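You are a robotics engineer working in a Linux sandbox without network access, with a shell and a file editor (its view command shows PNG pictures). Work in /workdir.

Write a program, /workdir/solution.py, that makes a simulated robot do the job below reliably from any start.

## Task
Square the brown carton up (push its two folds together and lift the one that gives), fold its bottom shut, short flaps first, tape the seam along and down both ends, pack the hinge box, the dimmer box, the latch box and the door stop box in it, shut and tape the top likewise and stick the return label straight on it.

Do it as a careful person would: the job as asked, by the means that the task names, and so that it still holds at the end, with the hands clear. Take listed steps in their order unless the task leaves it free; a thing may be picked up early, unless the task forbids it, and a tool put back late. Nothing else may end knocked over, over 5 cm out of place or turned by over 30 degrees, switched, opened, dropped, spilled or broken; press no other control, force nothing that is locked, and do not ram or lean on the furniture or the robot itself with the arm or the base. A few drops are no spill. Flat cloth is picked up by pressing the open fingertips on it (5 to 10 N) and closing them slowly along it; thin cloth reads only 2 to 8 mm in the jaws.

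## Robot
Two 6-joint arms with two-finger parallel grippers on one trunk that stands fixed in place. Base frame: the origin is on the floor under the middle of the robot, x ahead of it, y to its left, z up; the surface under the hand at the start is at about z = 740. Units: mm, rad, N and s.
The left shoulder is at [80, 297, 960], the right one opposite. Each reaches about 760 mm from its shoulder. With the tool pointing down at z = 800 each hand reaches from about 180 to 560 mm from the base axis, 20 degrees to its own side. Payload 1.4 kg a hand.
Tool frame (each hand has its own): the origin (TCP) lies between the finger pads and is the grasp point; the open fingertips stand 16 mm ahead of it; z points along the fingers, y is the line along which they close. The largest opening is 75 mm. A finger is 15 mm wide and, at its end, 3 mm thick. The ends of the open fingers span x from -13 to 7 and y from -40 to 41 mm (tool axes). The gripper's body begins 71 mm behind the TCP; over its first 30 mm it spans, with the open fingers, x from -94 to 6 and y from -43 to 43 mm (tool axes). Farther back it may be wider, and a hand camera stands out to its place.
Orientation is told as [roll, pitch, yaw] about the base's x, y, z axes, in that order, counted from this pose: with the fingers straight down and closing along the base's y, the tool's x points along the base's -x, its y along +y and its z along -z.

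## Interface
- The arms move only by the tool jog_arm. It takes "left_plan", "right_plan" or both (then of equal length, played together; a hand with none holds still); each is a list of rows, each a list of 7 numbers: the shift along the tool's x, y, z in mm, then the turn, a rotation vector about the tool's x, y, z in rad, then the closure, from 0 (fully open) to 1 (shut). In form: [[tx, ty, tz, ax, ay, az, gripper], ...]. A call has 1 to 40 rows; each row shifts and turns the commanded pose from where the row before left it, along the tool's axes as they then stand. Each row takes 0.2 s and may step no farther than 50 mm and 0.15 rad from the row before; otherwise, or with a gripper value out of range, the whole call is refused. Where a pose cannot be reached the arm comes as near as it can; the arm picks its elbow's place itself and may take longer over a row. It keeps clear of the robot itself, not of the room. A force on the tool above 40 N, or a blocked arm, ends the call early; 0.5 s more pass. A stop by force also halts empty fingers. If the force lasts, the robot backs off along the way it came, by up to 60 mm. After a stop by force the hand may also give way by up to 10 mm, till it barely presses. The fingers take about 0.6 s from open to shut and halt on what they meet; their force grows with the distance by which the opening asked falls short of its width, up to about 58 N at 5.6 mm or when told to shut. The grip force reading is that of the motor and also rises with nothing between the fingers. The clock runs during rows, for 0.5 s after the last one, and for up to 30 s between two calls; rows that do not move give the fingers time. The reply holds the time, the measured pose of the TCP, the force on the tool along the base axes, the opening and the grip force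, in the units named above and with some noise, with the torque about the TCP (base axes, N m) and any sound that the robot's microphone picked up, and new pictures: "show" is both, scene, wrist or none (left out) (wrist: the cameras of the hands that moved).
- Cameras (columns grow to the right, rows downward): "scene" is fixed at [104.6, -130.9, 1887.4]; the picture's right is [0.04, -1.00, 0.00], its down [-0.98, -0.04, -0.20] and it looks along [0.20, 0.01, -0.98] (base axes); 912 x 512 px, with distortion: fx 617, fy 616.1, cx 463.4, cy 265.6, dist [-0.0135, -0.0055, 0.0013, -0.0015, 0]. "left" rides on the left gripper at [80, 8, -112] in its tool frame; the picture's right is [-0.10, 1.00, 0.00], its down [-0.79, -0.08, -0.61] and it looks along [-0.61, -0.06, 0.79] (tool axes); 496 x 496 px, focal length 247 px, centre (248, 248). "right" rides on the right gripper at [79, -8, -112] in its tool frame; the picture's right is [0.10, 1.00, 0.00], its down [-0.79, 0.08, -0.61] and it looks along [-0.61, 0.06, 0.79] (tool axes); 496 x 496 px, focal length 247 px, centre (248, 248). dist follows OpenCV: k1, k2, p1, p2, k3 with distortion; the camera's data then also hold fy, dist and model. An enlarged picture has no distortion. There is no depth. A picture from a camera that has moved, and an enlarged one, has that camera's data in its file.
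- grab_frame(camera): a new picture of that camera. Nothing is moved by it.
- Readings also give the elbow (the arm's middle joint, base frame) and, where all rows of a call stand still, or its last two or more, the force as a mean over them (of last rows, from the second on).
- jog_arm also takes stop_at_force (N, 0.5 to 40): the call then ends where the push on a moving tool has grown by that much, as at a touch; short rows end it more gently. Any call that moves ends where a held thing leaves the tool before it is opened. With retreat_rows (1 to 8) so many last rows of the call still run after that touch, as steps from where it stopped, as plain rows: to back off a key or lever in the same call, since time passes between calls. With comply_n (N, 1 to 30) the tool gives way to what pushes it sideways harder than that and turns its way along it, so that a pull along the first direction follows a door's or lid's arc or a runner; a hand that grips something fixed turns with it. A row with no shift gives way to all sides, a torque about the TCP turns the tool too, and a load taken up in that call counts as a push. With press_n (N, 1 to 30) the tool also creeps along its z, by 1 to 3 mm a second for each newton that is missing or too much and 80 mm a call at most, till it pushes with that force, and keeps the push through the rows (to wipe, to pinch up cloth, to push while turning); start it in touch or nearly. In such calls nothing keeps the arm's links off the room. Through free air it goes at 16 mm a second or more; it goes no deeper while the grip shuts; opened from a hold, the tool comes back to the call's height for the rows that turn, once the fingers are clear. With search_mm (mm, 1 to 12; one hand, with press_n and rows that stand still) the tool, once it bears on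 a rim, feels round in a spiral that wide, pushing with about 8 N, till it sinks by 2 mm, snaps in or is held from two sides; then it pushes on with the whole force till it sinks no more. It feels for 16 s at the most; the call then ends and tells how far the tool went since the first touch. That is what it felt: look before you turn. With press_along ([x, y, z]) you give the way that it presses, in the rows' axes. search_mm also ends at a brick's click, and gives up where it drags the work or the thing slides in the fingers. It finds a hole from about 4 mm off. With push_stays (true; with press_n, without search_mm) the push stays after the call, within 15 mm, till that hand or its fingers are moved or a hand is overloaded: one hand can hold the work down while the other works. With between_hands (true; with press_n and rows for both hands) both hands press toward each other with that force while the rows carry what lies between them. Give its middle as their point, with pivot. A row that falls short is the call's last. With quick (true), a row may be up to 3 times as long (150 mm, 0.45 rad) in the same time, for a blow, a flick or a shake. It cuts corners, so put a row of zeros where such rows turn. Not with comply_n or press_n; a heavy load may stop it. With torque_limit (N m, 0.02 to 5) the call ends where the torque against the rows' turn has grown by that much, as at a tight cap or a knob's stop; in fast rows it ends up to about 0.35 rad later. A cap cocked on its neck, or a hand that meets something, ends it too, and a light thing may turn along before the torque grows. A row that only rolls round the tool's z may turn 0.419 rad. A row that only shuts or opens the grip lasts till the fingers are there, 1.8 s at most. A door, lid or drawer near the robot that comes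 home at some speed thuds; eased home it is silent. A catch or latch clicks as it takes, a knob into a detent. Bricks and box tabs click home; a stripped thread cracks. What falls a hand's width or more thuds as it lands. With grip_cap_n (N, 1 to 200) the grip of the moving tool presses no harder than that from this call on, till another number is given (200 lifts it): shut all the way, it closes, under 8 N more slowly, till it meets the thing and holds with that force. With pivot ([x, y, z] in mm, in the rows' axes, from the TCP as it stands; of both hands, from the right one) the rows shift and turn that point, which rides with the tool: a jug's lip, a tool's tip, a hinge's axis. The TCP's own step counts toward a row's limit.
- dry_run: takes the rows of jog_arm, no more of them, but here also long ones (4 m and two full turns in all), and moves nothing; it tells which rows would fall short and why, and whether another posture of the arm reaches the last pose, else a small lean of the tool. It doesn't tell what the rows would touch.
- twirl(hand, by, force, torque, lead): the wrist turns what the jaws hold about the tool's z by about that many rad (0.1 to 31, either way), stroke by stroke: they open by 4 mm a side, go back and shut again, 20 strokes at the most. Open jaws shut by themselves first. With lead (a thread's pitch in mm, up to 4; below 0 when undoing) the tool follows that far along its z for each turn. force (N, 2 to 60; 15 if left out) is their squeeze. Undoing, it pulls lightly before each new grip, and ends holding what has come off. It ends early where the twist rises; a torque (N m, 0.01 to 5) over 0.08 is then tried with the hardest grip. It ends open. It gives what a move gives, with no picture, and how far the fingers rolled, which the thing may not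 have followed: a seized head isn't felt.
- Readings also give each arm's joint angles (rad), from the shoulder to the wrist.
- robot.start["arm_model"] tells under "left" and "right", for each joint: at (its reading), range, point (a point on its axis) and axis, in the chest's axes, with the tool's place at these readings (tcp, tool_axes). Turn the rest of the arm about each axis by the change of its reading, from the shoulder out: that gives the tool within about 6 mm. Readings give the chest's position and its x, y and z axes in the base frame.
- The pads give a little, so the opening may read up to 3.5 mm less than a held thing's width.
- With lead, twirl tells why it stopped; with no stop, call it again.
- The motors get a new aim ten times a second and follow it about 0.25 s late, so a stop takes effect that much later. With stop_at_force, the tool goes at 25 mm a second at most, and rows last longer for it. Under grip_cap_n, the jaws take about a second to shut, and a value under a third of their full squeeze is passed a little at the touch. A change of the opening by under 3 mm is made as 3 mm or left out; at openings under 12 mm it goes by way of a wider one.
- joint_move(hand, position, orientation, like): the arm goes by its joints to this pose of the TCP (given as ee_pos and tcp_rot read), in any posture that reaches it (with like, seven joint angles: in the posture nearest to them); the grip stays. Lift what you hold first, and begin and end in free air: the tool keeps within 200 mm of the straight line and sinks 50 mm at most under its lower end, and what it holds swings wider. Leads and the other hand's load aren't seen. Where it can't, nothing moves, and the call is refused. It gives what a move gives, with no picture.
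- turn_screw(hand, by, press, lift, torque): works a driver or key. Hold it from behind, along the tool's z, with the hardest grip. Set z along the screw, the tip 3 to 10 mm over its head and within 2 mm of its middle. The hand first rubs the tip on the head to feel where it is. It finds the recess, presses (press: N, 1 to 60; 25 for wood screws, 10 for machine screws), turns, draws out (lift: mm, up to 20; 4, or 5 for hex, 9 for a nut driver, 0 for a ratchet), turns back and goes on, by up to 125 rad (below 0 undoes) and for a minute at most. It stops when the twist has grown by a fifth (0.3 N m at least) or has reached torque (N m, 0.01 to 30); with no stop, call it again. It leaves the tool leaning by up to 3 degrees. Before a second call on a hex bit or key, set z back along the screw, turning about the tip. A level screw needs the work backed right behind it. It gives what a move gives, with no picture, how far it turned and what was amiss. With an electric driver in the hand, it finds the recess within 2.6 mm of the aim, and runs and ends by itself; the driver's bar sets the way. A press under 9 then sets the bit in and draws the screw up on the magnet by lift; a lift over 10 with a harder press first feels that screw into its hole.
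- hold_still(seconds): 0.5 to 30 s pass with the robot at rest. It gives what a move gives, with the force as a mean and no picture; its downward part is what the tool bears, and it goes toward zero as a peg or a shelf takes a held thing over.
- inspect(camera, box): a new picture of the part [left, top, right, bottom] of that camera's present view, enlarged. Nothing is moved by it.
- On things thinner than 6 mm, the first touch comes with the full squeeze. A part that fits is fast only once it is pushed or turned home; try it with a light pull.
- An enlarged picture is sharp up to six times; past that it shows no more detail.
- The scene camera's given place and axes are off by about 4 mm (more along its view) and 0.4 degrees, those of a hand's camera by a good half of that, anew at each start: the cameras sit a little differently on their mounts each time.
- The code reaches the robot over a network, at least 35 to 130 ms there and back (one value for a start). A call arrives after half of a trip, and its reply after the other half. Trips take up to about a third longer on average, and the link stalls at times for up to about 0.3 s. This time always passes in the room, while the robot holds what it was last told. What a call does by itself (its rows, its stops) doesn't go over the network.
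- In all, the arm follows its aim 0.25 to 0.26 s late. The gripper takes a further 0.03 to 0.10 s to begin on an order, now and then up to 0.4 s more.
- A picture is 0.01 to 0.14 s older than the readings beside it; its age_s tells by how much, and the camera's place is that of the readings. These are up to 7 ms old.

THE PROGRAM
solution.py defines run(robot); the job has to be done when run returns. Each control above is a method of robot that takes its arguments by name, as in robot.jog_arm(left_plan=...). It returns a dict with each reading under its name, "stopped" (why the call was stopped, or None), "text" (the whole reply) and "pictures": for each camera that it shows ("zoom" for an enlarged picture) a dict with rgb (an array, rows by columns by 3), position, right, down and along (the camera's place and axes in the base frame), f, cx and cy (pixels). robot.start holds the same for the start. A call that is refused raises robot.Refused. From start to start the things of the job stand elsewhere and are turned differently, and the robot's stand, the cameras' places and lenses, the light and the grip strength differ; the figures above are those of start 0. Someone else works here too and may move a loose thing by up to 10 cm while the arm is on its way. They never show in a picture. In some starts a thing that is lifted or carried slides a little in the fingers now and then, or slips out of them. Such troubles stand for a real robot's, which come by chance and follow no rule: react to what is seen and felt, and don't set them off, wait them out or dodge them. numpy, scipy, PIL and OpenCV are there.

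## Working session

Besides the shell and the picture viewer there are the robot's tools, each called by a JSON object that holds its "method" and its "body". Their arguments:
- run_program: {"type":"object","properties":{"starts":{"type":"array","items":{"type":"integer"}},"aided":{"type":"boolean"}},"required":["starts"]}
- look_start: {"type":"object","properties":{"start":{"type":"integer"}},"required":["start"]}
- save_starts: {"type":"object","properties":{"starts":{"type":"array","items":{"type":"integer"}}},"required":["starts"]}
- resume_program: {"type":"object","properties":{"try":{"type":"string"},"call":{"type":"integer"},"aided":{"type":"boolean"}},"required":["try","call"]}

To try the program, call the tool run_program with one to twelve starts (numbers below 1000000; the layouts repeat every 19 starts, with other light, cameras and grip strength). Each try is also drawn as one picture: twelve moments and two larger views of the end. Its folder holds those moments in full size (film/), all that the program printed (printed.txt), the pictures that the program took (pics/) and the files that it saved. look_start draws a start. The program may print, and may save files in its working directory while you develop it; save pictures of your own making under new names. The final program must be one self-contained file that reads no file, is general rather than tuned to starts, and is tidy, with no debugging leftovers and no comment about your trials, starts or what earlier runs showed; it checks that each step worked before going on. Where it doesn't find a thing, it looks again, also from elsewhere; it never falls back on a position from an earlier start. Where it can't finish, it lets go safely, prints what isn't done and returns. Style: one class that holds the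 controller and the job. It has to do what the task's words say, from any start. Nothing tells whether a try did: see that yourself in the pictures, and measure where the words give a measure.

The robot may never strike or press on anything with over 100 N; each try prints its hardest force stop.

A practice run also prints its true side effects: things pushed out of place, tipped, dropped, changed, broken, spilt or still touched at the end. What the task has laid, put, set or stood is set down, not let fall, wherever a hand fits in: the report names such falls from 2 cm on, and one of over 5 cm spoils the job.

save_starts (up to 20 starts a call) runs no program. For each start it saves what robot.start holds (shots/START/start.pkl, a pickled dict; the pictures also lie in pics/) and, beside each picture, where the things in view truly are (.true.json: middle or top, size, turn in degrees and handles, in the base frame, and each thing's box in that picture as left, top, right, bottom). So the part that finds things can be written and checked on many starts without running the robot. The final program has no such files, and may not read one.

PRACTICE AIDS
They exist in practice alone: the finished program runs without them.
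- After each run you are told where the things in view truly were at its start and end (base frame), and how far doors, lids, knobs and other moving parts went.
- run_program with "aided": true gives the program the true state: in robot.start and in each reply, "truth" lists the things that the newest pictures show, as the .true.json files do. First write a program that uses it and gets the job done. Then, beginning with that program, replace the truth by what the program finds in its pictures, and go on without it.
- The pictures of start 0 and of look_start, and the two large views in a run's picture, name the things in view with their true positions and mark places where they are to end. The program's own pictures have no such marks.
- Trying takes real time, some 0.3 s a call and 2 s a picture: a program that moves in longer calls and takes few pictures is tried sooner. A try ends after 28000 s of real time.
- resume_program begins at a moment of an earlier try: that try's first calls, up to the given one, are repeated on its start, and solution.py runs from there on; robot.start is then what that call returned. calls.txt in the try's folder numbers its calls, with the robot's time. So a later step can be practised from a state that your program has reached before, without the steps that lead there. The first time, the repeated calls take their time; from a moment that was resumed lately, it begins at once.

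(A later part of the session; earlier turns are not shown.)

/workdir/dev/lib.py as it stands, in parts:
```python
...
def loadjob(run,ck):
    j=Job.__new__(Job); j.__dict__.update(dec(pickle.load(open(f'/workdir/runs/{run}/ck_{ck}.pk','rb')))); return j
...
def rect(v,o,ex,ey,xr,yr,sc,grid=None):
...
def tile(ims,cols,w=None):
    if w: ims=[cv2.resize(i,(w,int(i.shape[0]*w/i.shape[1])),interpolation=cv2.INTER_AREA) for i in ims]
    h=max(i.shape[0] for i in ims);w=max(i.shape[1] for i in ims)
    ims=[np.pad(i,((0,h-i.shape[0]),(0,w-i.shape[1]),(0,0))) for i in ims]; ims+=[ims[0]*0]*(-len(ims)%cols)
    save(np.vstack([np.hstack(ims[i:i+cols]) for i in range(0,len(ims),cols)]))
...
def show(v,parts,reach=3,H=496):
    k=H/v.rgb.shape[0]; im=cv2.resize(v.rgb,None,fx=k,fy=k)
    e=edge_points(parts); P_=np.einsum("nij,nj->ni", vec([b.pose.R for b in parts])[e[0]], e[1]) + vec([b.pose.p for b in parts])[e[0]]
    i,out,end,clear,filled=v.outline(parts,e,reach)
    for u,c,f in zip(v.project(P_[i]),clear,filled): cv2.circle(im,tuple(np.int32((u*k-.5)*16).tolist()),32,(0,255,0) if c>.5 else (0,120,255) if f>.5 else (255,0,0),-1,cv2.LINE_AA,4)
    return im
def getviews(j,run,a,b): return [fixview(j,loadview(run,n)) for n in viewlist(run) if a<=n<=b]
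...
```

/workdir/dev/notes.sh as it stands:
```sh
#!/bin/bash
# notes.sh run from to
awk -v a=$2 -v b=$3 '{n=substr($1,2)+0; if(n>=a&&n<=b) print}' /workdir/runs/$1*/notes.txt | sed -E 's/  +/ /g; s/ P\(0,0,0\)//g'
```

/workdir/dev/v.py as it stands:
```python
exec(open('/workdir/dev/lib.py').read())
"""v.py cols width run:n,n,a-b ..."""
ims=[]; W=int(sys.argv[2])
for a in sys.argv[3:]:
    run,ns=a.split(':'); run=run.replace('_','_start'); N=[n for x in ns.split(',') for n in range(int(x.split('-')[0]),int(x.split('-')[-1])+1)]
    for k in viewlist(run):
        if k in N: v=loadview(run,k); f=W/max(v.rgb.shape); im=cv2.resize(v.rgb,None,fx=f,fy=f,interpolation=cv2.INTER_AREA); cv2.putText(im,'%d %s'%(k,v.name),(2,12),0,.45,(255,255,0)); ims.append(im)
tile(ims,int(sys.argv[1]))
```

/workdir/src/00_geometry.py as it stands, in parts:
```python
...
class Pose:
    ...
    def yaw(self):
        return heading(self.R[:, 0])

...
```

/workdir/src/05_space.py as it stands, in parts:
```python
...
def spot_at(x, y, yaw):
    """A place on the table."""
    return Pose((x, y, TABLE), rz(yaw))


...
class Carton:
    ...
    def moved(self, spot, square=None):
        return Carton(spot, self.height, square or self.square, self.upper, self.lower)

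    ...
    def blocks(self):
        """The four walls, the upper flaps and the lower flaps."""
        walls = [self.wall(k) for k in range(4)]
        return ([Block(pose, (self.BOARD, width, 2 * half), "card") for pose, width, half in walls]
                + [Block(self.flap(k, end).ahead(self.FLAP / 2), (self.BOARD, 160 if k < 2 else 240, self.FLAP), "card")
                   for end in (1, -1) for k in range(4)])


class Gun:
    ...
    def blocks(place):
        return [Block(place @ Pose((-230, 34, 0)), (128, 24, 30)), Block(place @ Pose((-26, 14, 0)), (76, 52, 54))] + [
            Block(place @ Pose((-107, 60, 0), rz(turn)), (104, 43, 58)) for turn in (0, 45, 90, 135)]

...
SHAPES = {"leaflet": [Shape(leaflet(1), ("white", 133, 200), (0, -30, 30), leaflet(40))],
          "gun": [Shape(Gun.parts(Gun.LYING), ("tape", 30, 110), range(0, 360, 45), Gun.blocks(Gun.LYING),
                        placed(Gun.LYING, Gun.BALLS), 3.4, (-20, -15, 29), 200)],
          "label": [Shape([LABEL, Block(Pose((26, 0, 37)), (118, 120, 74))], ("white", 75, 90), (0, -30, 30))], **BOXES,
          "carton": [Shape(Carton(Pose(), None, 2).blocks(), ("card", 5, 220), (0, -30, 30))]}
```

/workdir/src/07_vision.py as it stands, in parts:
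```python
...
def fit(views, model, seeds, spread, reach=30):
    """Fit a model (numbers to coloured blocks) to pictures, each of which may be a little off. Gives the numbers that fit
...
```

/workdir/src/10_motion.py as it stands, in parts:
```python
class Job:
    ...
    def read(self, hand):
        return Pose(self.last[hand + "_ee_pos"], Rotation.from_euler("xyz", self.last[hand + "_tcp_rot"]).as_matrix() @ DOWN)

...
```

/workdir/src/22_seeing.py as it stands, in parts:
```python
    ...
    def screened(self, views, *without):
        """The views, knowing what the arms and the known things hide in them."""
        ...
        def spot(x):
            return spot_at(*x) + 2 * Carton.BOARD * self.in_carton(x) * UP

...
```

View /tmp/m.png

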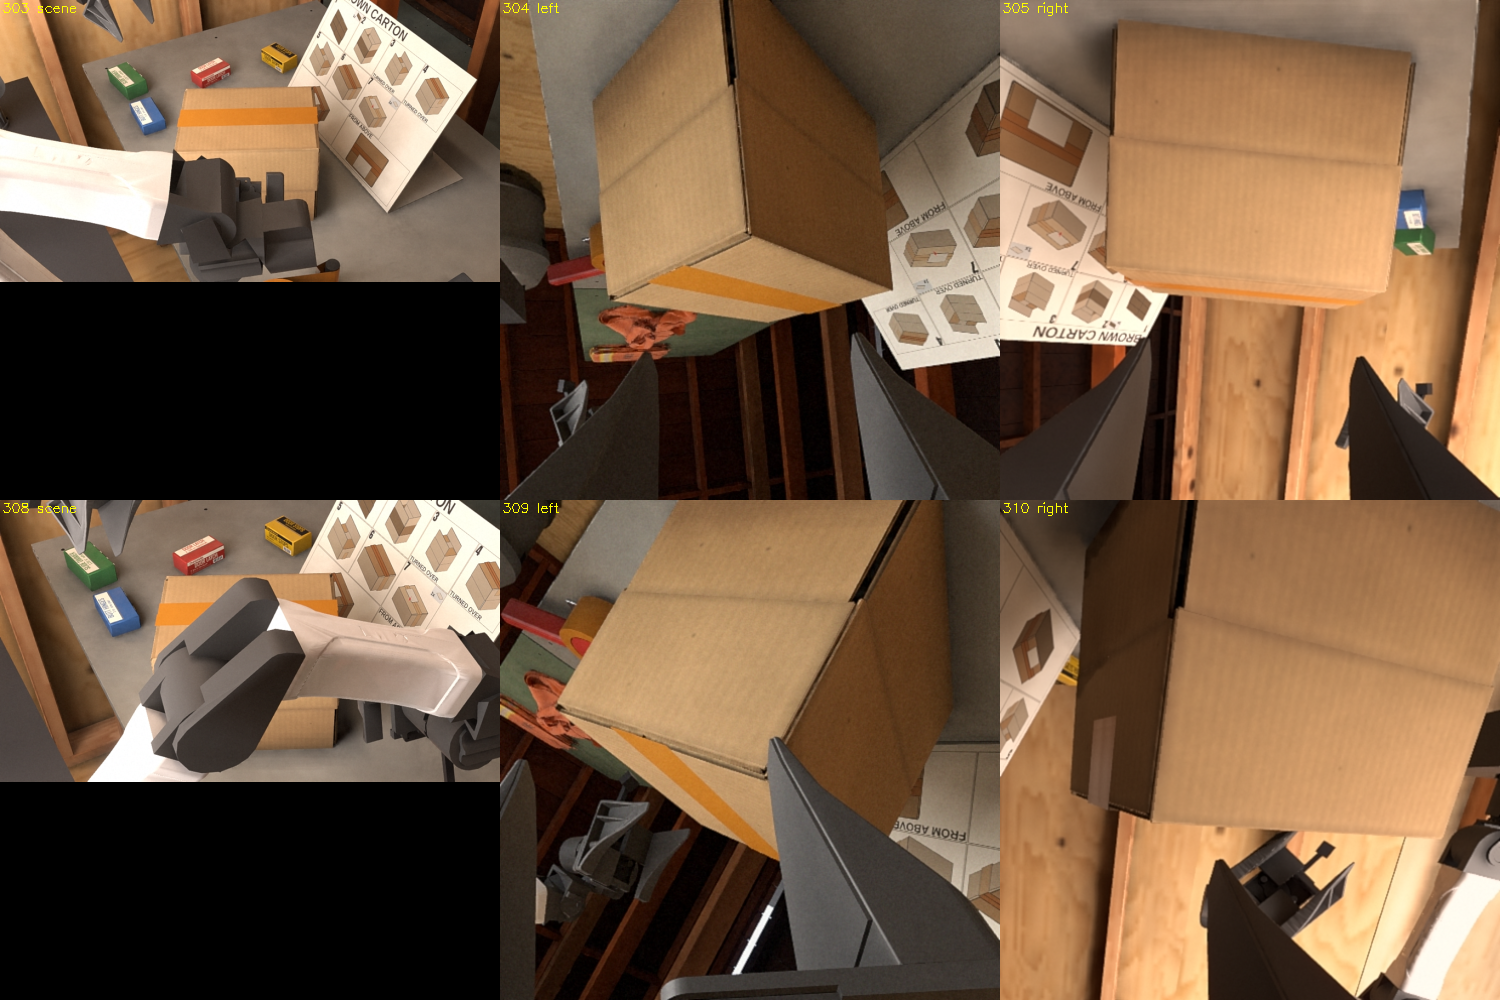

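```bash
cd /workdir && dev/notes.sh 083_start17 262 288 | cut -c1-170; grep -n -iE "sound|heard|micro" runs/083_start17/log.txt | sed -E 's/^([0-9]+):.*(sound[^|]*)$/\1 \2/' | cut -c1-160 | head; grep -iE "sound|heard|micro" runs/083_start16/log.txt | sed -E 's/^(#[0-9]+).*(sound.*)$/\1 \2/' | cut -c1-160 | head;  dev/notes.sh 083_start16 268 286 | cut -c1-170
```

```text
#264 roll 0 64.2 [-0.1 6.4 62.4] |l e(0,1,0) P(0,0,-16) w0 |r e(-5,4,-2) P(0,1,-7) w22
#265 roll 20 64.2 [ 1.3 21.4 62.5] |l e(0,1,0) P(0,0,-16) w0 |r e(0,2,-2) P(0,1,-7) w22
#266 roll 40 64.2 [-0.2 42.5 62.3] |l e(0,0,0) P(0,0,-16) w0 |r e(-2,1,-2) P(0,1,-7) w22
#267 roll 60 64.2 [-0.7 60.4 62.1] |l e(0,0,0) P(0,0,-16) w0 |r e(-1,0,-2) P(0,1,-7) w22
#268 roll 80 64.2 [-1.6 81.7 62.3] |l e(0,0,0) P(0,-1,-16) w0 |r e(-2,0,-2) P(1,1,-7) w22
#269 roll 97 64.2 [-1.1 95.7 62.3] |l e(0,1,0) P(0,-1,-16) w0 |r e(0,-2,-2) P(1,1,-7) w22
#270 roll 108 64.2 [ -0.7 107.8 62. ] |l e(0,0,0) P(0,-1,-16) w0 |r e(0,-1,-2) P(1,1,-7) w22
#271 roll 113 64.2 [ -0.7 111.4 62.1] |l e(0,0,0) P(0,-1,-16) w0 |r e(1,-2,-2) P(2,1,-7) w22
#272 roll 114 66.2 [ 1.1 111.7 66.7] |l e(0,0,0) P(0,-1,-16) w0 |r e(2,0,0) P(2,1,0) w22
#273 roll 134.5 67.2 [ 2.6 133.1 68.1] |l e(0,-1,0) P(0,-1,-16) w0 |r e(3,1,1) P(1,1,0) w22
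#274 roll 140.5 56.2 [ 2. 142.5 59.5] |l e(0,0,0) P(0,0,-16) w0 |r e(-1,3,3) P(1,0,0) w22
#275 roll 139.5 42 [ 0.1 140.3 43.2] |l e(0,0,0) P(0,0,-16) w0 |r e(-1,1,1) P(1,0,0) w22
#276 roll 136.5 40 [ 2. 137.1 40.9] |l e(0,0,0) P(0,0,-16) w0 |r e(1,2,1) P(1,1,0) w22
#277 roll 131.5 40 [ 0. 133.4 39.3] |l e(0,0,0) P(-1,0,-16) w0 |r e(-2,1,-1) P(3,-1,0) w22
#278 roll 131.5 40 [ 0.1 130.8 39.4] |l e(-2,1,-1) P(-2,1,-16) w0 |r e(1,0,-1) P(6,-3,-1) w22
#279 roll 131.5 32 [ 0.4 130.4 37.6] |l e(-2,0,-1) P(-2,1,-16) w0 |r e(1,0,6) P(6,-3,-1) w22
#280 roll 131.5 24 [ 2. 130.7 27.6] |l e(-2,0,0) P(-2,1,-16) w0 |r e(2,1,4) P(6,-3,-1) w22
#281 roll 131.5 15 [ 1.9 130.6 16.5] |l e(-1,1,0) P(-2,1,-16) w0 |r e(2,1,1) P(6,-3,-2) w22
#282 roll 131.5 8 [ 1.6 130.5 8.6] |l e(-2,0,-1) P(-2,1,-16) w0 |r e(2,1,1) P(6,-3,-2) w22
#283 roll 137.5 8 [ -1.6 136.9 1.1] |l e(-1,0,0) P(0,0,-16) w0 |r e(0,-2,-7) P(3,-1,-1) w22
#284 roll 151.5 25 [ -5.1 144.4 21.9] |l e(0,-1,0) P(1,-1,-16) w0 |r e(3,-8,-3) w22
240:#240 jog_arm {'left_plan': 2, 'right_plan': 2} | time: 348.6 left_ee_pos: [362.2, 27.3, 941.6] left_tcp_rot: [-0.035, -0.768, -0.574] left_force: [-3.5, 3.3
242:#242 jog_arm {'left_plan': 1, 'right_plan': 1} | time: 350.3 left_ee_pos: [360.8, 26.0, 943.1] left_tcp_rot: [-0.038, -0.773, -0.577] left_force: [-1.4, 1.6
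245:#245 jog_arm {'left_plan': 1, 'right_plan': 1} | time: 352.7 left_ee_pos: [359.9, 25.7, 941.4] left_tcp_rot: [-0.032, -0.768, -0.582] left_force: [-1.8, 3.3
253:#253 jog_arm {'left_plan': 2, 'right_plan': 2} | time: 360.3 left_ee_pos: [360.3, 27.0, 941.2] left_tcp_rot: [-0.031, -0.764, -0.576] left_force: [-0.4, 0.6
256:#256 jog_arm {'left_plan': 2, 'right_plan': 2} | time: 363.6 left_ee_pos: [359.9, 27.0, 940.7] left_tcp_rot: [-0.035, -0.763, -0.576] left_force: [-1.1, 0.3
257:#257 jog_arm {'left_plan': 2, 'right_plan': 2} | time: 364.6 left_ee_pos: [360.0, 27.0, 940.8] left_tcp_rot: [-0.035, -0.763, -0.576] left_force: [-1.2, 0.9
258:#258 jog_arm {'left_plan': 2, 'right_plan': 2} | time: 365.6 left_ee_pos: [360.2, 26.1, 940.8] left_tcp_rot: [-0.035, -0.763, -0.576] left_force: [0.0, 1.2,
260:#260 jog_arm {'left_plan': 2, 'right_plan': 2} | time: 367.7 left_ee_pos: [360.6, 27.2, 941.5] left_tcp_rot: [-0.035, -0.765, -0.574] left_force: [-0.2, 0.3
265:#265 jog_arm {'left_plan': 4, 'right_plan': 4} | time: 379.1 left_ee_pos: [430.4, 77.0, 943.5] left_tcp_rot: [-0.576, -0.517, -0.56] left_force: [0.8, -0.4,
266:#266 jog_arm {'left_plan': 4, 'right_plan': 4} | time: 380.6 left_ee_pos: [430.3, 76.7, 943.5] left_tcp_rot: [-0.576, -0.517, -0.56] left_force: [-1.2, -0.3
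#239 jog_arm {'left_plan': 2, 'right_plan': 2} | time: 340.0 left_ee_pos: [373.5, 42.4, 944.3] left_tcp_rot: [0.005, -0.765, -0.581] left_force: [-2.3, 3.1, 16.
#242 jog_arm {'left_plan': 1, 'right_plan': 1} | time: 342.5 left_ee_pos: [373.1, 42.0, 944.3] left_tcp_rot: [0.004, -0.768, -0.581] left_force: [-2.3, 2.3, 17.
#244 jog_arm {'left_plan': 1, 'right_plan': 1} | time: 344.0 left_ee_pos: [372.4, 42.5, 944.5] left_tcp_rot: [0.004, -0.763, -0.581] left_force: [-2.6, 2.4, 17.
#250 jog_arm {'left_plan': 3, 'right_plan': 3} | time: 349.4 left_ee_pos: [372.5, 41.8, 944.1] left_tcp_rot: [0.003, -0.765, -0.583] left_force: [-0.5, 0.8, 16.
#256 jog_arm {'left_plan': 2, 'right_plan': 2} | time: 355.3 left_ee_pos: [372.5, 41.7, 944.1] left_tcp_rot: [0.003, -0.763, -0.585] left_force: [-0.9, 1.6, 15.
#258 jog_arm {'left_plan': 2, 'right_plan': 2} | time: 357.2 left_ee_pos: [372.7, 42.0, 944.0] left_tcp_rot: [0.003, -0.763, -0.583] left_force: [-0.5, 0.5, 17.
#259 jog_arm {'left_plan': 2, 'right_plan': 2} | time: 358.3 left_ee_pos: [372.7, 42.0, 943.9] left_tcp_rot: [0.003, -0.763, -0.583] left_force: [-0.7, 0.3, 16.
#260 jog_arm {'left_plan': 2, 'right_plan': 2} | time: 359.3 left_ee_pos: [372.7, 42.0, 943.9] left_tcp_rot: [0.003, -0.763, -0.583] left_force: [-0.5, 0.9, 17.
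#265 jog_arm {'left_plan': 4, 'right_plan': 4} | time: 370.3 left_ee_pos: [440.1, 91.1, 942.5] left_tcp_rot: [-0.543, -0.527, -0.565] left_force: [-0.4, -0.1, 1
#266 jog_arm {'left_plan': 4, 'right_plan': 4} | time: 371.7 left_ee_pos: [440.1, 91.3, 942.5] left_tcp_rot: [-0.553, -0.534, -0.56] left_force: [0.2, -0.8, 15.
#268 roll 80 64.2 [-1.1 80.6 65.3] |l e(0,0,-2) P(0,0,-16) w0 |r e(-1,-1,1) P(-2,0,-7) w22
#269 roll 97 64.2 [-1.1 97.2 65.2] |l e(0,0,-2) P(0,0,-16) w0 |r e(-1,-1,1) P(-2,0,-7) w22
#270 roll 108 64.2 [ 0.5 106.7 65.3] |l e(0,0,-1) P(0,0,-16) w0 |r e(1,0,1) P(-1,0,-7) w22
#271 roll 113 64.2 [ 0.4 110.5 65.6] |l e(0,0,-2) P(0,-1,-16) w0 |r e(2,-1,1) P(-2,0,-7) w22
#272 roll 114 66.2 [ -1.1 108.6 69.7] |l e(0,1,-1) P(0,0,-16) w0 |r e(4,-4,3) P(-2,-1,0) w22
#273 roll 134.5 67.2 [ -5.9 139.5 54.5] |l e(0,0,-2) P(0,0,-16) w0 |r e(-7,-2,-13) P(-2,-1,0) w22
#274 roll 140.5 56.2 [ -1.4 142.7 52.6] |l e(0,-1,-2) P(0,-1,-16) w0 |r e(-3,0,-4) P(-1,0,1) w22
#275 roll 139.5 42 [ -1.6 143.6 39.2] |l e(0,0,-1) P(0,0,-16) w0 |r e(-4,1,-3) P(-1,0,1) w22
#276 roll 136.5 40 [ -1.7 137.5 38.1] |l e(0,0,-2) P(0,0,-16) w0 |r e(-2,-1,-2) P(0,0,1) w22
#277 roll 131.5 40 [ 0.5 133.4 38.8] |l e(-1,1,-2) P(-1,0,-16) w0 |r e(-1,1,-1) P(2,-1,1) w22
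#278 roll 131.5 40 [ -1.6 130.8 38.7] |l e(-2,0,-2) P(-2,1,-16) w0 |r e(0,-2,-1) P(5,-4,0) w22
#279 roll 131.5 32 [ -0. 130.1 38.1] |l e(-2,0,-2) P(-2,1,-16) w0 |r e(1,-1,6) P(5,-3,0) w22
#280 roll 131.5 24 [ -6.1 130.7 15.9] |l e(-1,1,-1) P(-2,1,-16) w0 |r e(-3,-6,-8) P(6,-3,0) w22
#281 roll 131.5 15 [ -3.8 130.3 14.4] |l e(-2,0,-2) P(-2,1,-16) w0 |r e(-1,-4,-1) P(6,-2,0) w22
#282 roll 131.5 8 [ -1.5 130.6 5.6] |l e(-2,0,-2) P(-2,1,-16) w0 |r e(0,-2,-2) P(6,-2,0) w22
#283 roll 137.5 8 [ 5.3 134.2 8.6] |l e(0,1,-1) P(0,0,-16) w0 |r e(6,3,1) P(4,0,0) w22
#284 roll 151.5 25 [ 4.1 153.8 28. ] |l e(-1,-1,-1) P(1,-1,-16) w0 |r e(0,5,3) P(1,1,1) w22
```

```bash
cd /workdir && for s in 17 16; do for n in $(seq 268 286); do sed -n ${n}p runs/083_start$s/log.txt | sed -E 's/^(#[0-9]+).*right_tcp_rot: (\[[^]]*\]) right_force: (\[[^]]*\]).*chest axes: \[\[.*\]\](.*)$/\1 \2 \3 \4/' | cut -c1-200; done; echo; done; dev/notes.sh 083_start17 225 236 | cut -c1-150; python3 dev/v.py 3 500 083_17:228-236
```

```text
#268 [-1.294, -0.813, 2.173] [0.2, 0.9, 3.9]  heard: rip
#269 [-1.33, -0.726, 2.205] [0.9, -0.6, 3.3] 
#270 [-1.335, -0.723, 2.21] [-0.8, -6.5, 0.4]  heard: rip
#271 [-1.333, -0.719, 2.204] [1.4, -1.0, 5.2] 
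#272 [-1.349, -0.722, 2.213] [1.0, 1.5, -6.6] 
#273 [-1.353, -0.723, 2.227] [-0.4, -6.0, -5.1] 
#274 [-1.358, -0.731, 2.224] [0.7, 0.3, -1.3] 
#275 [-1.344, -0.724, 2.213] [-1.2, 0.3, -3.1] 
#276 [-1.347, -0.73, 2.213] [-1.2, 1.7, -0.7] 
#277 [-1.335, -0.719, 2.211] [-2.7, 5.9, -3.3] 
#278 [-1.339, -0.712, 2.211] [-4.6, 9.2, -1.9] 
#279 [-1.349, -0.715, 2.225] [-6.7, -0.5, -3.9] 
#280 [-1.346, -0.714, 2.229] [-4.9, 3.4, -0.6] 
#281 [-1.347, -0.716, 2.229] [-4.4, 2.4, -1.3] 
#282 [-1.338, -0.712, 2.222] [-4.3, 3.5, -1.9] 
#283 [-1.157, -0.972, 2.066] [-3.1, -1.2, -5.7]  heard: snap
#284 [-1.266, -0.805, 2.14] [0.2, -3.8, -4.5] 
#285 [-1.259, -0.808, 2.144] [-0.4, -1.0, -5.9] 
#286 [-0.078, 0.202, -2.491] [0.6, -0.2, -3.3] 

#268 [-1.442, -0.853, 2.295] [1.3, -0.8, 5.1]  heard: rip
#269 [-1.471, -0.781, 2.302] [-0.5, -0.9, 2.6]  heard: rip
#270 [-1.47, -0.775, 2.306] [0.3, -2.5, 3.4] 
#271 [-1.469, -0.773, 2.304] [2.9, -1.1, 3.3]  heard: rip
#272 [-1.47, -0.764, 2.301] [0.6, 4.9, 0.9] 
#273 [-1.421, -0.787, 2.283] [-0.4, -4.2, -8.8] 
#274 [-1.44, -0.796, 2.292] [-0.6, 0.5, 0.1] 
#275 [-1.436, -0.794, 2.292] [0.5, 5.8, -2.1] 
#276 [-1.443, -0.787, 2.29] [-0.3, 0.6, -2.5] 
#277 [-1.454, -0.785, 2.297] [-2.4, 4.7, -2.2] 
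#278 [-1.447, -0.782, 2.288] [-5.1, 2.8, -5.4]  heard: rip
#279 [-1.468, -0.79, 2.299] [-6.3, 4.5, -1.8] 
#280 [-1.424, -0.778, 2.274] [-5.2, 0.6, -2.5]  heard: rip
#281 [-1.443, -0.787, 2.287] [-6.6, 0.9, -1.9] 
#282 [-1.445, -0.784, 2.286] [-4.1, 1.5, 0.0] 
#283 [-1.374, -1.04, 2.25] [0.1, 4.8, -2.9]  heard: snap
#284 [-1.436, -0.897, 2.308] [-0.2, -3.7, -5.8] 
#285 [-1.386, -0.88, 2.26] [0.3, -0.1, -4.9] 
#286 [0.047, 0.178, -1.702] [0.8, -0.1, -3.8] 

#233 held [-1.9 -0.1 -0.4 1.7 -3.3 0.6] 50.7 |l e(-2,2,-1) P(0,0,-18) w46 |r e(-2,-1,-6) w22
#235 carton 0 [455. -16.8 55.4 90. ] 65.9 |l e(-2,2,-1) P(0,0,-18) w46 |r e(-2,-1,-6) w22
#235 carton #235 (455,-17,55) sq90 sc65 err(0,3,-4,1) (90,90,90,90) (0,0,0,0)
#236 roll -149.5 6 [ -6.2 -145.4 -3.7] |l e(0,0,0) P(0,0,-18) w46 |r e(-7,-3,-10) w22
```

View /tmp/m.png

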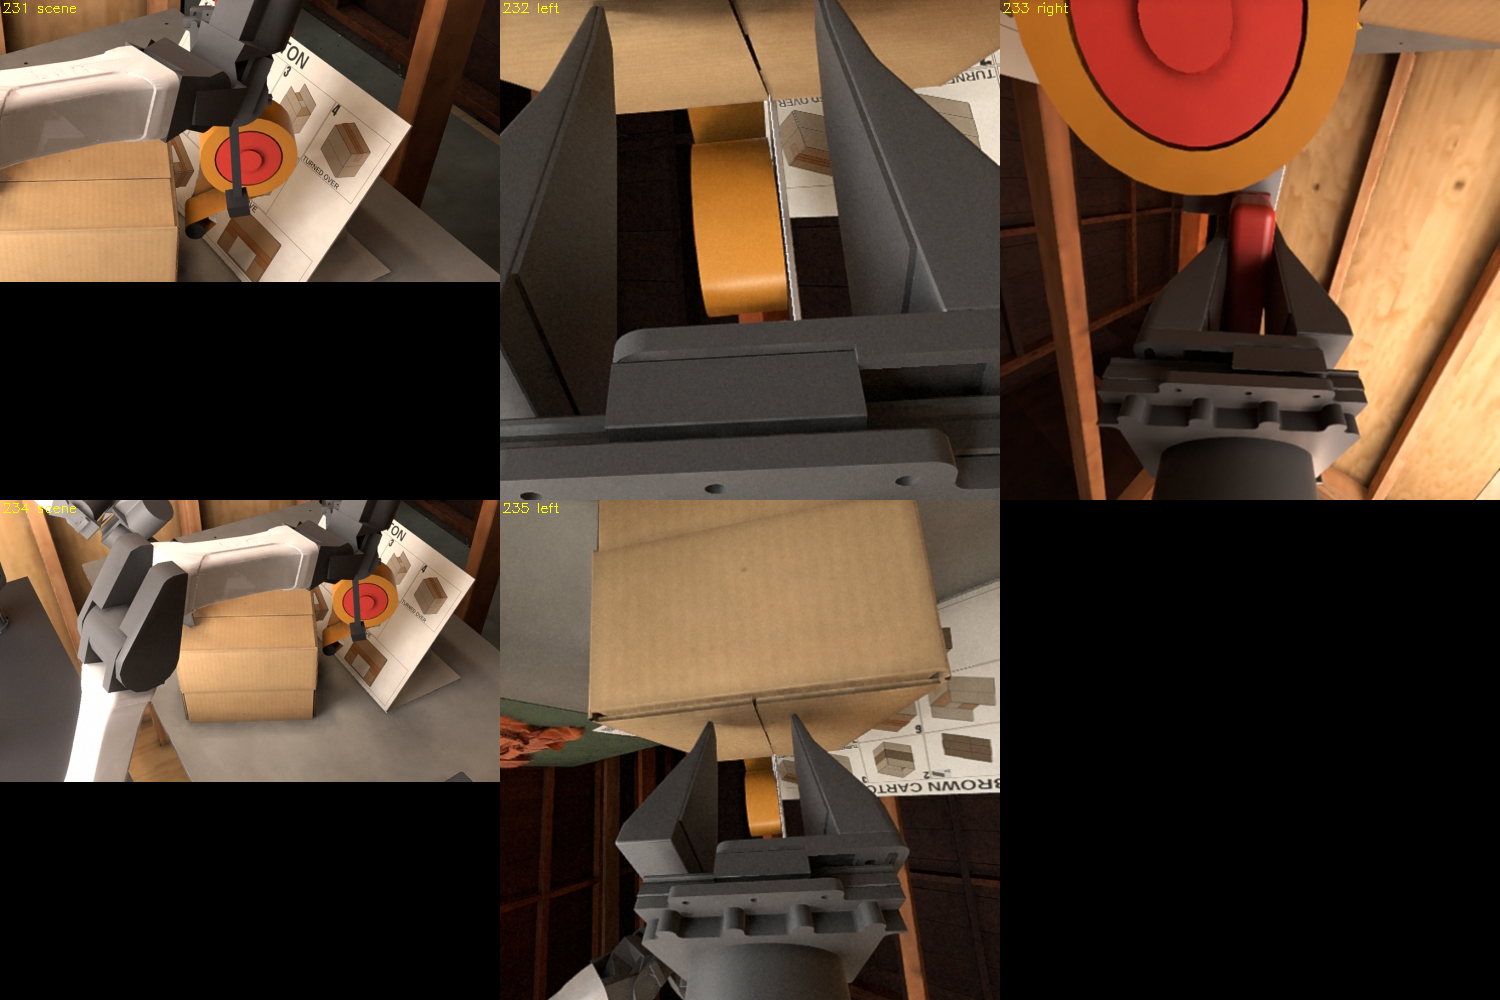

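```bash
cd /workdir && cat dev/shc.py; ls runs/083_start17/ | grep ck_; cat src/07_vision.py
```

```text
"""shc.py run ck a b [ck a b ...]: overlay of the checkpoint's carton on views, and likeness"""
exec(open('/workdir/dev/lib.py').read())
run=sys.argv[1]; ims=[]; A=sys.argv[2:]
for ck,a,b in zip(A[::3],A[1::3],A[2::3]):
    j=loadjob(run,ck); j.shape={k:SHAPES[k][0] for k in j.shape}; V=j.screened(getviews(j,run,int(a),int(b)),'carton')
    ims+=[show(v,j.carton.blocks(),6,330) for v in V]+[cv2.resize(np.uint8(np.dstack([v.likeness('card')]*3)*255),None,fx=330/v.size[1],fy=330/v.size[1]) for v in V]
    for v in V:
        c=j.carton; x,s=fit([v],lambda x:c.moved(spot_at(*x)).blocks(),[(*c.spot.p[:2],c.spot.yaw())],(3,3,1),6); print(v.name,round(s*100),I(v.grey))
tile(ims,3)
ck_c026.pk
ck_c031.pk
ck_c058.pk
ck_c063.pk
ck_c092.pk
ck_c120.pk
ck_c124.pk
ck_c135.pk
ck_c141.pk
ck_c233.pk
ck_c302.pk
ck_c316.pk
ck_c330.pk
ck_c344.pk
ck_cal.pk
ck_found.pk
ck_g106.pk
ck_g230.pk
ck_g286.pk
ck_sq.pk
ck_stand.pk
COLOURS = {"card": (30, 20, 0.21), "tape": (31, 12, 0.55), "red": (0, 16, 0.3), "yellow": (48, 12.5, 0.52), "green": (130, 45, 0.16),
           "blue": (220, 30, 0.25)}  # hue, its spread and least saturation, with the table's grey for white


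def cast(origin, rays, blocks):
    """How far each ray runs to each block (9999 where it misses)."""
    R, half = vec([b.pose.R for b in blocks]), vec([b.size for b in blocks])[:, None] / 2
    start, pace = (origin - vec([b.pose.p for b in blocks]))[:, None] @ R, 1 / (rays @ R + 1e-12)
    enter, leave = (-start * pace - half * abs(pace)).max(2), (-start * pace + half * abs(pace)).min(2)
    return np.where((enter < leave) & (enter > 0), enter, 9999)


def edge_points(parts):
    """Points along the edges of blocks: each one's block, its place in the block's axes and the edge's axis."""
    step = max(b.size.max() for b in parts) / 14
    found = []
    for n, axis in product(range(len(parts)), range(3)):
        count = round(parts[n].size[axis] / step)
        found += [np.r_[n, np.roll(((i + 0.5) / count - 0.5, a, b), axis) * parts[n].size, np.eye(3)[axis]]
                  for i, a, b in product(range(count), (-0.5, 0.5), (-0.5, 0.5))]
    found = vec(found)
    return found[:, 0].astype(int), found[:, 1:4], found[:, 4:]


class View:
    """A picture with the place and lens of its camera."""

    def __init__(self, name, picture):
        self.name, self.rgb = name, picture["rgb"]
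        R = np.column_stack([picture[k] for k in ("right", "down", "along")])
        self.told = self.pose = Pose(picture["position"], Rotation.from_matrix(R).as_matrix())
        self.f = vec(picture["f"], picture.get("fy") or picture["f"])
        self.c = vec(picture["cx"], picture["cy"])
        self.dist = None if picture.get("dist") is None else vec(picture["dist"])
        self.size = vec(self.rgb.shape[1], self.rgb.shape[0])
        self.hands = self.balls = self.grey = self.grid = self.arm_depth = self.depth = None
        self.maps, self.strain = {}, 0.5

    def project(self, points):
        """Pixels (from the picture's corner) of points; those behind the camera land far outside."""
        d = (np.asarray(points, float) - self.pose.p) @ self.pose.R
        depth = np.maximum(d[..., 2], 1e-3)
        x, y = np.clip(d[..., 0] / depth, -50, 50), np.clip(d[..., 1] / depth, -50, 50)
        if self.dist is not None:
            k1, k2, p1, p2, k3 = self.dist
            r2 = np.minimum(x * x + y * y, 2.0)
            k = 1 + r2 * (k1 + r2 * (k2 + r2 * k3))
            x, y = x * k + 2 * p1 * x * y + p2 * (r2 + 2 * x * x), y * k + p1 * (r2 + 2 * y * y) + 2 * p2 * x * y
        return np.stack([x, y], -1) * self.f + self.c

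    def rays(self, pixels):
        """Unit rays through pixels, in the camera's axes."""
        xy = (np.atleast_2d(pixels) - self.c) / self.f
        if self.dist is not None:
            xy = cv2.undistortPoints(xy[:, None], np.eye(3), self.dist)[:, 0]
        return unit(np.c_[xy, np.ones(len(xy))])

    def inside(self, pixels, border=2):
        return ((pixels > border) & (pixels < self.size - border)).all(-1)

    def sample(self, pixels, image):
        uv = (pixels * image.shape[1] / self.size[0] - 0.5).astype(np.float32)
        return cv2.remap(image, uv[..., 0], uv[..., 1], cv2.INTER_LINEAR, borderMode=cv2.BORDER_REPLICATE)

    def screen(self, blocks):
        """Note how far the camera sees in each direction before the arms or these blocks are in the way."""
        if self.arm_depth is None:
            columns, rows = np.int32(self.size * 112 / self.size[1])
            self.grid = self.rays((np.mgrid[:rows, :columns][::-1].reshape(2, -1).T + 0.5) * self.size / (columns, rows)) @ self.pose.R.T
            balls = self.balls - np.r_[self.pose.p, -2]
            balls = balls[norm(balls[:, :3]) > balls[:, 3] + 25]
            ahead = self.grid @ balls[:, :3].T
            hit = ahead > np.sqrt(norm(balls[:, :3]) ** 2 - balls[:, 3] ** 2)
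            self.arm_depth = np.where(hit, ahead - balls[:, 3], 9999).min(1).reshape(rows, columns)
        depth = np.minimum(self.arm_depth, cast(self.pose.p, self.grid, blocks).min(0).reshape(self.arm_depth.shape))
        self.depth = cv2.erode(np.float32(depth), np.ones((3, 3)))
        return self

    def sees(self, points):
        """The pixels of points (rows by columns of them), and which of them are in sight."""
        pixels = self.project(points)
        return pixels, self.inside(pixels) & (self.sample(pixels, self.depth) > norm(points - self.pose.p) - 8)

    def likeness(self, colour):
        """How much each pixel is of a colour, from 0 to 1. Print that the colour surrounds counts with it."""
        if colour not in self.maps:
            hue, depth, light = cv2.split(cv2.cvtColor(np.float32(cv2.GaussianBlur(self.rgb, (0, 0), 0.7) / self.grey), cv2.COLOR_RGB2HSV))
            if colour == "white":
                like = ramp(light, 1.2, 1.6) * ramp(depth, 0.28, 0.14)
            else:
                middle, spread, least = COLOURS[colour]
                like = ramp(depth, least - 0.08, least + 0.08) * ramp(abs(wrap(hue - middle)), 1.2 * spread, 0.8 * spread) * ramp(light, 0.1, 0.22)
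            like = np.float32(like)
            if colour not in ("card", "tape"):
                patches = cv2.findContours(np.uint8(like > 0.5), cv2.RETR_EXTERNAL, cv2.CHAIN_APPROX_SIMPLE)[0]
                filled = np.zeros_like(like)
                for patch in patches:
                    cv2.fillPoly(filled, [patch if colour == "white" else cv2.convexHull(patch)], 1)
                like = np.maximum(like, cv2.erode(filled, np.ones((3, 3))))
            self.maps[colour] = like
        return self.maps[colour]

    def outline(self, parts, edges, reach):
        """Hold the outline of coloured blocks against the picture. For each edge point on it: the point's number, the way
        outward, how far that way the colour ends (mm), how clearly it does, and how much colour lies within the point."""
        owner, local, along = edges
        R, middle = vec([b.pose.R for b in parts])[owner], vec([b.pose.p for b in parts])[owner]
        points = np.einsum("nij,nj->ni", R, local) + middle
        facing = (np.einsum("nji,nj->ni", R, self.pose.p - points) * local > 0) & (along == 0)
        k = np.flatnonzero((facing.sum(1) == 1) & self.sees(points[None])[1][0])
        out = unit(np.cross(np.einsum("nij,nj->ni", R[k], along[k]), points[k] - self.pose.p))
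        out *= np.sign(np.sum(out * (points[k] - middle[k]), 1))[:, None]
        colours = np.array([b.colour for b in parts] + [""])
        first = [np.vstack([cast(self.pose.p, unit(points[k] + mm * out - self.pose.p), parts), np.full(len(k), 9000)]).argmin(0) for mm in (-0.3, 3, 11)]
        own = colours[owner[k]]
        keep = (own != "") & (colours[first[0]] == own) & (colours[first[1]] != own) & (colours[first[2]] != own)
        k, out, own = k[keep], out[keep], own[keep]
        if not len(k):
            return k, out, *np.zeros((3, 0))
        steps = np.linspace(-1, 1, 20) * (reach + 2 * norm(points[k] - self.pose.p) / self.f[0])[:, None]
        pixels, seen = self.sees(points[k, None] + steps[..., None] * out[:, None])
        like = sum((own == colour)[:, None] * self.sample(pixels, self.likeness(colour)) for colour in set(own))
        gain = np.cumsum(seen * (like - 0.5), 1)
        top = gain[:, :-1].max(1)
        belief = np.exp(3 * (gain[:, :-1] - top[:, None]))
        clear, filled = ramp(np.minimum(top, top - gain[:, -1]), 0.2, 1.5), like[:, :5].mean(1)
        if reach < 10:  # where card meets its like, a step in shade tells the edge
            shade = np.pad(np.log(self.sample(pixels, self.rgb) + 12.0), ((0, 0), (3, 3), (0, 0)), "edge")
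            step = norm(sum(shade[:, 4 + i:23 + i] - shade[:, 3 - i:22 - i] for i in range(4))) / 4
            alike = (own == "card") & (clear < 0.5) & (filled > 0.5) & seen.all(1)
            belief[alike] = (step ** 6 + 1e-12)[alike]
            clear[alike] = np.maximum(clear, ramp(step.max(1), 0.12, 0.35))[alike]
        return k, out, np.sum(belief * (steps[:, 1:] + steps[:, :-1]), 1) / belief.sum(1) / 2, clear, filled


def fit(views, model, seeds, spread, reach=30):
    """Fit a model (numbers to coloured blocks) to pictures, each of which may be a little off. Gives the numbers that fit
    best, from the best of the seeds, and the share of the model's outline that the pictures bear out."""
    edges, count = edge_points(model(vec(seeds[0]))), len(spread)
    excuse = 0.7 * any(part.colour in ("card", "tape", "white") for part in model(vec(seeds[0])))  # these often meet their like

    def places(x):
        parts = model(x)
        return np.einsum("nij,nj->ni", vec([b.pose.R for b in parts])[edges[0]], edges[1]) + vec([b.pose.p for b in parts])[edges[0]]

    def improve(x, seed, reach):
        parts, points = model(x[:count]), places(x[:count])
        slopes = np.stack([places(x[:count] + step) - points for step in np.eye(count) * 0.1], -1) * 10
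        A, b, borne, total = np.diag(spread ** -2), (seed - x) / spread ** 2, 0.0, 0.1
        for n, view in enumerate(views):
            own = np.r_[:count, count + 3 * n + np.arange(3)]
            k, out, end, clear, filled = view.outline([Block(p.pose + x[own[-3:]], p.size, p.colour) for p in parts], edges, reach)
            far = norm(points[k] - view.pose.p)
            doubt = 0.8 + far * (0.5 / view.f[0] + (0.0012 if view.name == "scene" else 0.002))
            trust = clear / (1 + end ** 2 / (doubt ** 2 + reach ** 2 / 3))
            J, weight = np.c_[np.einsum("ni,nij->nj", out, slopes[k]), out], trust / doubt ** 2 / 4
            A[np.ix_(own, own)] += J.T * weight @ J
            b[own] += J.T @ (weight * end)
            borne += np.sum((trust + filled / 2 - 0.5) / doubt)
            total += np.sum((1 - excuse * filled * (1 - clear)) / doubt)
        return x + np.linalg.solve(A, b), seed, borne / (total + 2)

    spread = np.r_[spread, np.repeat([view.strain + norm(view.pose.p - places(vec(seeds[0])).mean(0)) / 280 for view in views], 3)]
    tries = [(np.r_[seed, np.zeros(3 * len(views))],) * 3 for seed in seeds]
    for n, reach in enumerate([reach, *np.geomspace(reach, 3, 7)]):
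        tries = sorted((improve(x, seed, reach) for x, seed, _ in tries), key=lambda t: -t[2])[:max(2, 96 >> n)]
    return tries[0][0][:count], tries[0][2]
```

```bash
cd /workdir && grep -n "def getviews" -A12 dev/*.py | head -30; grep -n "def show" -A8 dev/lib.py dev/x_common.py dev/harness.py | head -20; cat > /tmp/a.py <<'EOF'
exec(open('/workdir/dev/lib.py').read())
run='083_start17'
j=loadjob(run,'c233'); j.shape={k:SHAPES[k][0] for k in j.shape}; V=j.screened(getviews(j,run,234,235),'carton'); c=j.carton
print(c.spot.p,c.spot.yaw())
ims=[]
for seed in ((*c.spot.p[:2],c.spot.yaw()),(458,-12,61)):
    x,s=fit(V,lambda x:c.moved(spot_at(*x)).blocks(),[seed],(40,40,20)); print(x,s)
    ims+=[show(v,c.moved(spot_at(*x)).blocks(),6,450) for v in V]
for v in V:
    print(v.name,fit([v],lambda x:c.moved(spot_at(*x)).blocks(),[(458,-12,61)],(40,40,20)))
tile(ims[:2],2)
EOF
python3 /tmp/a.py; grep -h -B1 "roll -149" runs/08[13]_start*/notes.txt | grep "carton #" | cut -c1-70
```

```text
dev/lib.py:62:def getviews(j,run,a,b): return [fixview(j,loadview(run,n)) for n in viewlist(run) if a<=n<=b]
dev/lib.py-63-def why(j,hand,way,opening,*without):
dev/lib.py-64-    for p in way:
dev/lib.py-65-        b=j.balls(hand,p,opening); G={n:distance(b,j.blocks(*[m for m in ['table','trunk','carton',*j.things] if m!=n])) for n in ['table','trunk','carton',*j.things] if n not in without}
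dev/lib.py-66-        n=min(G,key=G.get); print(I(p.p),'room %.0f'%j.room(hand,p),I(np.degrees(inverse(hand,p)[0])),n,'%.0f'%G[n])
dev/lib.py-67-def found(L):
dev/lib.py-68-    run=[f for f in sorted(glob.glob('/workdir/runs/*/ck_found.pk')) if int(f.split('start')[-1].split('/')[0])%19==int(L)][-1].split('/')[-2]
dev/lib.py-69-    j=loadjob(run,'found'); j.note=lambda *a:0; j.plan_spots(); return j
dev/lib.py:56:def show(v,parts,reach=3,H=496):
dev/lib.py-57-    k=H/v.rgb.shape[0]; im=cv2.resize(v.rgb,None,fx=k,fy=k)
dev/lib.py-58-    e=edge_points(parts); P_=np.einsum("nij,nj->ni", vec([b.pose.R for b in parts])[e[0]], e[1]) + vec([b.pose.p for b in parts])[e[0]]
dev/lib.py-59-    i,out,end,clear,filled=v.outline(parts,e,reach)
dev/lib.py-60-    for u,c,f in zip(v.project(P_[i]),clear,filled): cv2.circle(im,tuple(np.int32((u*k-.5)*16).tolist()),32,(0,255,0) if c>.5 else (0,120,255) if f>.5 else (255,0,0),-1,cv2.LINE_AA,4)
dev/lib.py-61-    return im
dev/lib.py-62-def getviews(j,run,a,b): return [fixview(j,loadview(run,n)) for n in viewlist(run) if a<=n<=b]
dev/lib.py-63-def why(j,hand,way,opening,*without):
dev/lib.py-64-    for p in way:
[455. -20. 740.] 57.00000000000001
[455.  -16.8  55.5] 0.6560887797610279
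[455.  -16.6  55.5] 0.6565492723145836
scene (array([459.3, -16.5,  56.4]), np.float64(0.4870286061294907))
left (array([449.5, -12.6,  56.3]), np.float64(0.7028506403441495))
#236 carton #236 (446,-18,56) sq89 sc79 err(-9,-8,-2,2) (90,90,90,90) 
#643 carton #643 (447,-16,57) sq90 sc80 err(-7,-6,-1,-2) (90,90,90,90)
#250 carton #250 (482,-20,57) sq89 sc83 err(-8,7,-1,2) (90,90,90,90) (
#333 carton #333 (486,-28,53) sq89 sc72 err(-8,4,0,2) (90,90,90,90) (0
#238 carton #238 (448,-22,55) sq89 sc78 err(-14,9,-2,2) (90,90,90,90) 
#631 carton #631 (448,-23,57) sq90 sc72 err(-11,8,1,-2) (90,90,89,90) 
#312 carton #312 (445,89,45) sq89 sc66 err(1,8,0,2) (90,90,89,90) (1,0
#233 carton #233 (463,81,62) sq90 sc78 err(-8,8,-1,2) (90,90,90,90) (0
#633 carton #633 (465,79,65) sq90 sc71 err(-7,6,2,-2) (90,90,88,90) (9
#280 carton #280 (448,-14,54) sq90 sc66 err(-2,17,-2,2) (90,90,90,90) 
#692 carton #692 (446,-23,57) sq90 sc64 err(-6,16,2,-2) (90,90,90,90) 
#234 carton #234 (457,46,56) sq89 sc73 err(0,2,-1,2) (90,90,90,90) (0,
#650 carton #650 (461,46,57) sq90 sc73 err(2,2,1,-2) (90,90,90,90) (90
#236 carton #236 (452,14,56) sq89 sc82 err(-3,4,-1,2) (90,90,90,90) (0
#696 carton #696 (448,14,56) sq90 sc74 err(-2,3,1,-2) (90,90,90,90) (9
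#235 carton #235 (440,-25,54) sq89 sc80 err(-8,15,-1,2) (90,90,90,90) 
#638 carton #638 (442,-22,57) sq90 sc65 err(-4,16,3,-2) (90,90,90,90) 
#231 carton #231 (446,-1,56) sq90 sc77 err(-18,15,-1,2) (90,90,90,90) 
#650 carton #650 (445,-7,56) sq90 sc70 err(-16,14,1,-2) (90,90,90,82) 
#751 carton #751 (466,-59,65) sq90 sc69 err(-13,17,0,-2) (90,90,90,-11
#268 carton #268 (481,-20,58) sq89 sc83 err(-8,8,-1,1) (90,90,90,90) (
#234 carton #234 (449,-18,56) sq89 sc77 err(-13,9,-2,2) (90,90,90,90) 
#638 carton #638 (454,-17,59) sq90 sc74 err(-12,11,0,-1) (90,90,90,90)
#235 carton #235 (455,-17,55) sq90 sc65 err(0,3,-4,1) (90,90,90,90) (0
#239 carton #239 (449,-19,57) sq89 sc71 err(-6,15,0,2) (90,90,90,90) (
#633 carton #633 (447,-20,56) sq90 sc70 err(-7,15,1,-1) (90,90,90,90) 
#234 carton #234 (454,-8,58) sq90 sc76 err(0,4,-2,1) (90,90,90,90) (0,
#625 carton #625 (448,-14,55) sq90 sc64 err(5,5,0,-1) (90,90,90,90) (9
#233 carton #233 (444,0,57) sq89 sc75 err(-17,16,-1,2) (90,90,90,90) (
#648 carton #648 (446,4,58) sq90 sc71 err(-17,14,0,-1) (90,90,90,90) (
```

View /tmp/m.png

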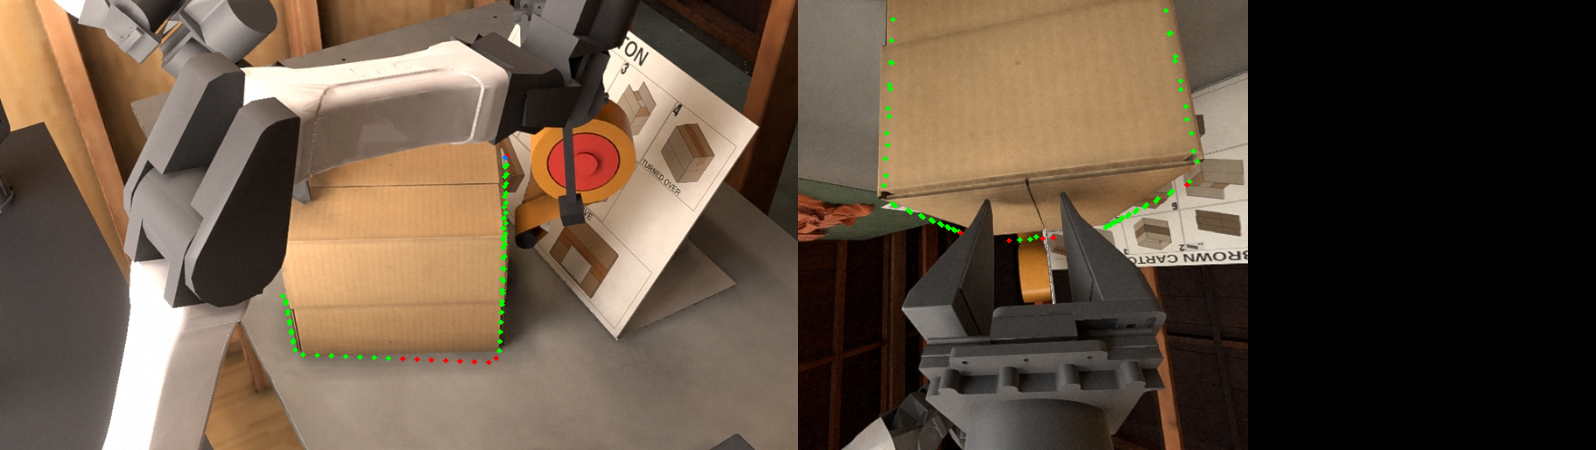

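```bash
cd /workdir && grep "carton #" runs/083_start17/notes.txt | cut -c1-70; cat > /tmp/a.py <<'EOF'
exec(open('/workdir/dev/lib.py').read())
ims=[]
for run,ck,a in (('083_start17','c302',303),):
    j=loadjob(run,ck); V=getviews(j,run,a,a+2); c=j.carton.pose
    for v in V[:2]: ims.append(rect(v,c(0,0,52.25),-c.R[:,1],c.R[:,0],(-150,150),(-110,110),2.4,20))
tile(ims,2)
EOF
python3 /tmp/a.py
```

```text
#29 carton #29 (448,78,9) sq2 sc83 err(-2,7,1,0) (0,0,0,0) (0,0,0,0)
#33 carton #33 (453,79,9) sq2 sc76 err(2,7,1,0) (0,0,0,0) (0,0,0,0)
#61 carton #61 (456,77,9) sq29 sc84 err(-1,6,1,0) (0,0,0,1) (0,0,0,0)
#66 carton #66 (459,77,9) sq29 sc83 err(2,6,1,0) (0,0,0,0) (0,0,0,0)
#95 carton #95 (459,40,9) sq82 sc66 err(1,5,1,0) (0,0,0,0) (0,0,0,0)
#123 carton #123 (458,41,9) sq81 sc85 err(1,6,1,0) (0,0,0,0) (0,0,0,0)
#127 carton #127 (457,41,9) sq82 sc85 err(0,6,1,1) (0,0,0,1) (0,0,0,0)
#138 carton #138 (433,10,8) sq76 sc23 err(4,4,1,1) (0,0,-2,1) (0,0,0,0
#144 carton #144 (431,16,7) sq73 sc62 err(3,9,0,-1) (0,0,-2,1) (0,0,0,
#235 carton #235 (455,-17,55) sq90 sc65 err(0,3,-4,1) (90,90,90,90) (0
#305 carton #305 (458,-12,61) sq89 sc60 err(7,3,2,0) (90,90,90,90) (0,
#319 carton #319 (458,-11,61) sq89 sc81 err(7,3,1,0) (90,90,90,90) (0,
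#333 carton #333 (458,-13,61) sq89 sc78 err(6,2,2,0) (90,90,90,90) (0,
#347 carton #347 (458,-11,61) sq89 sc81 err(7,3,2,0) (90,90,90,90) (0,
```

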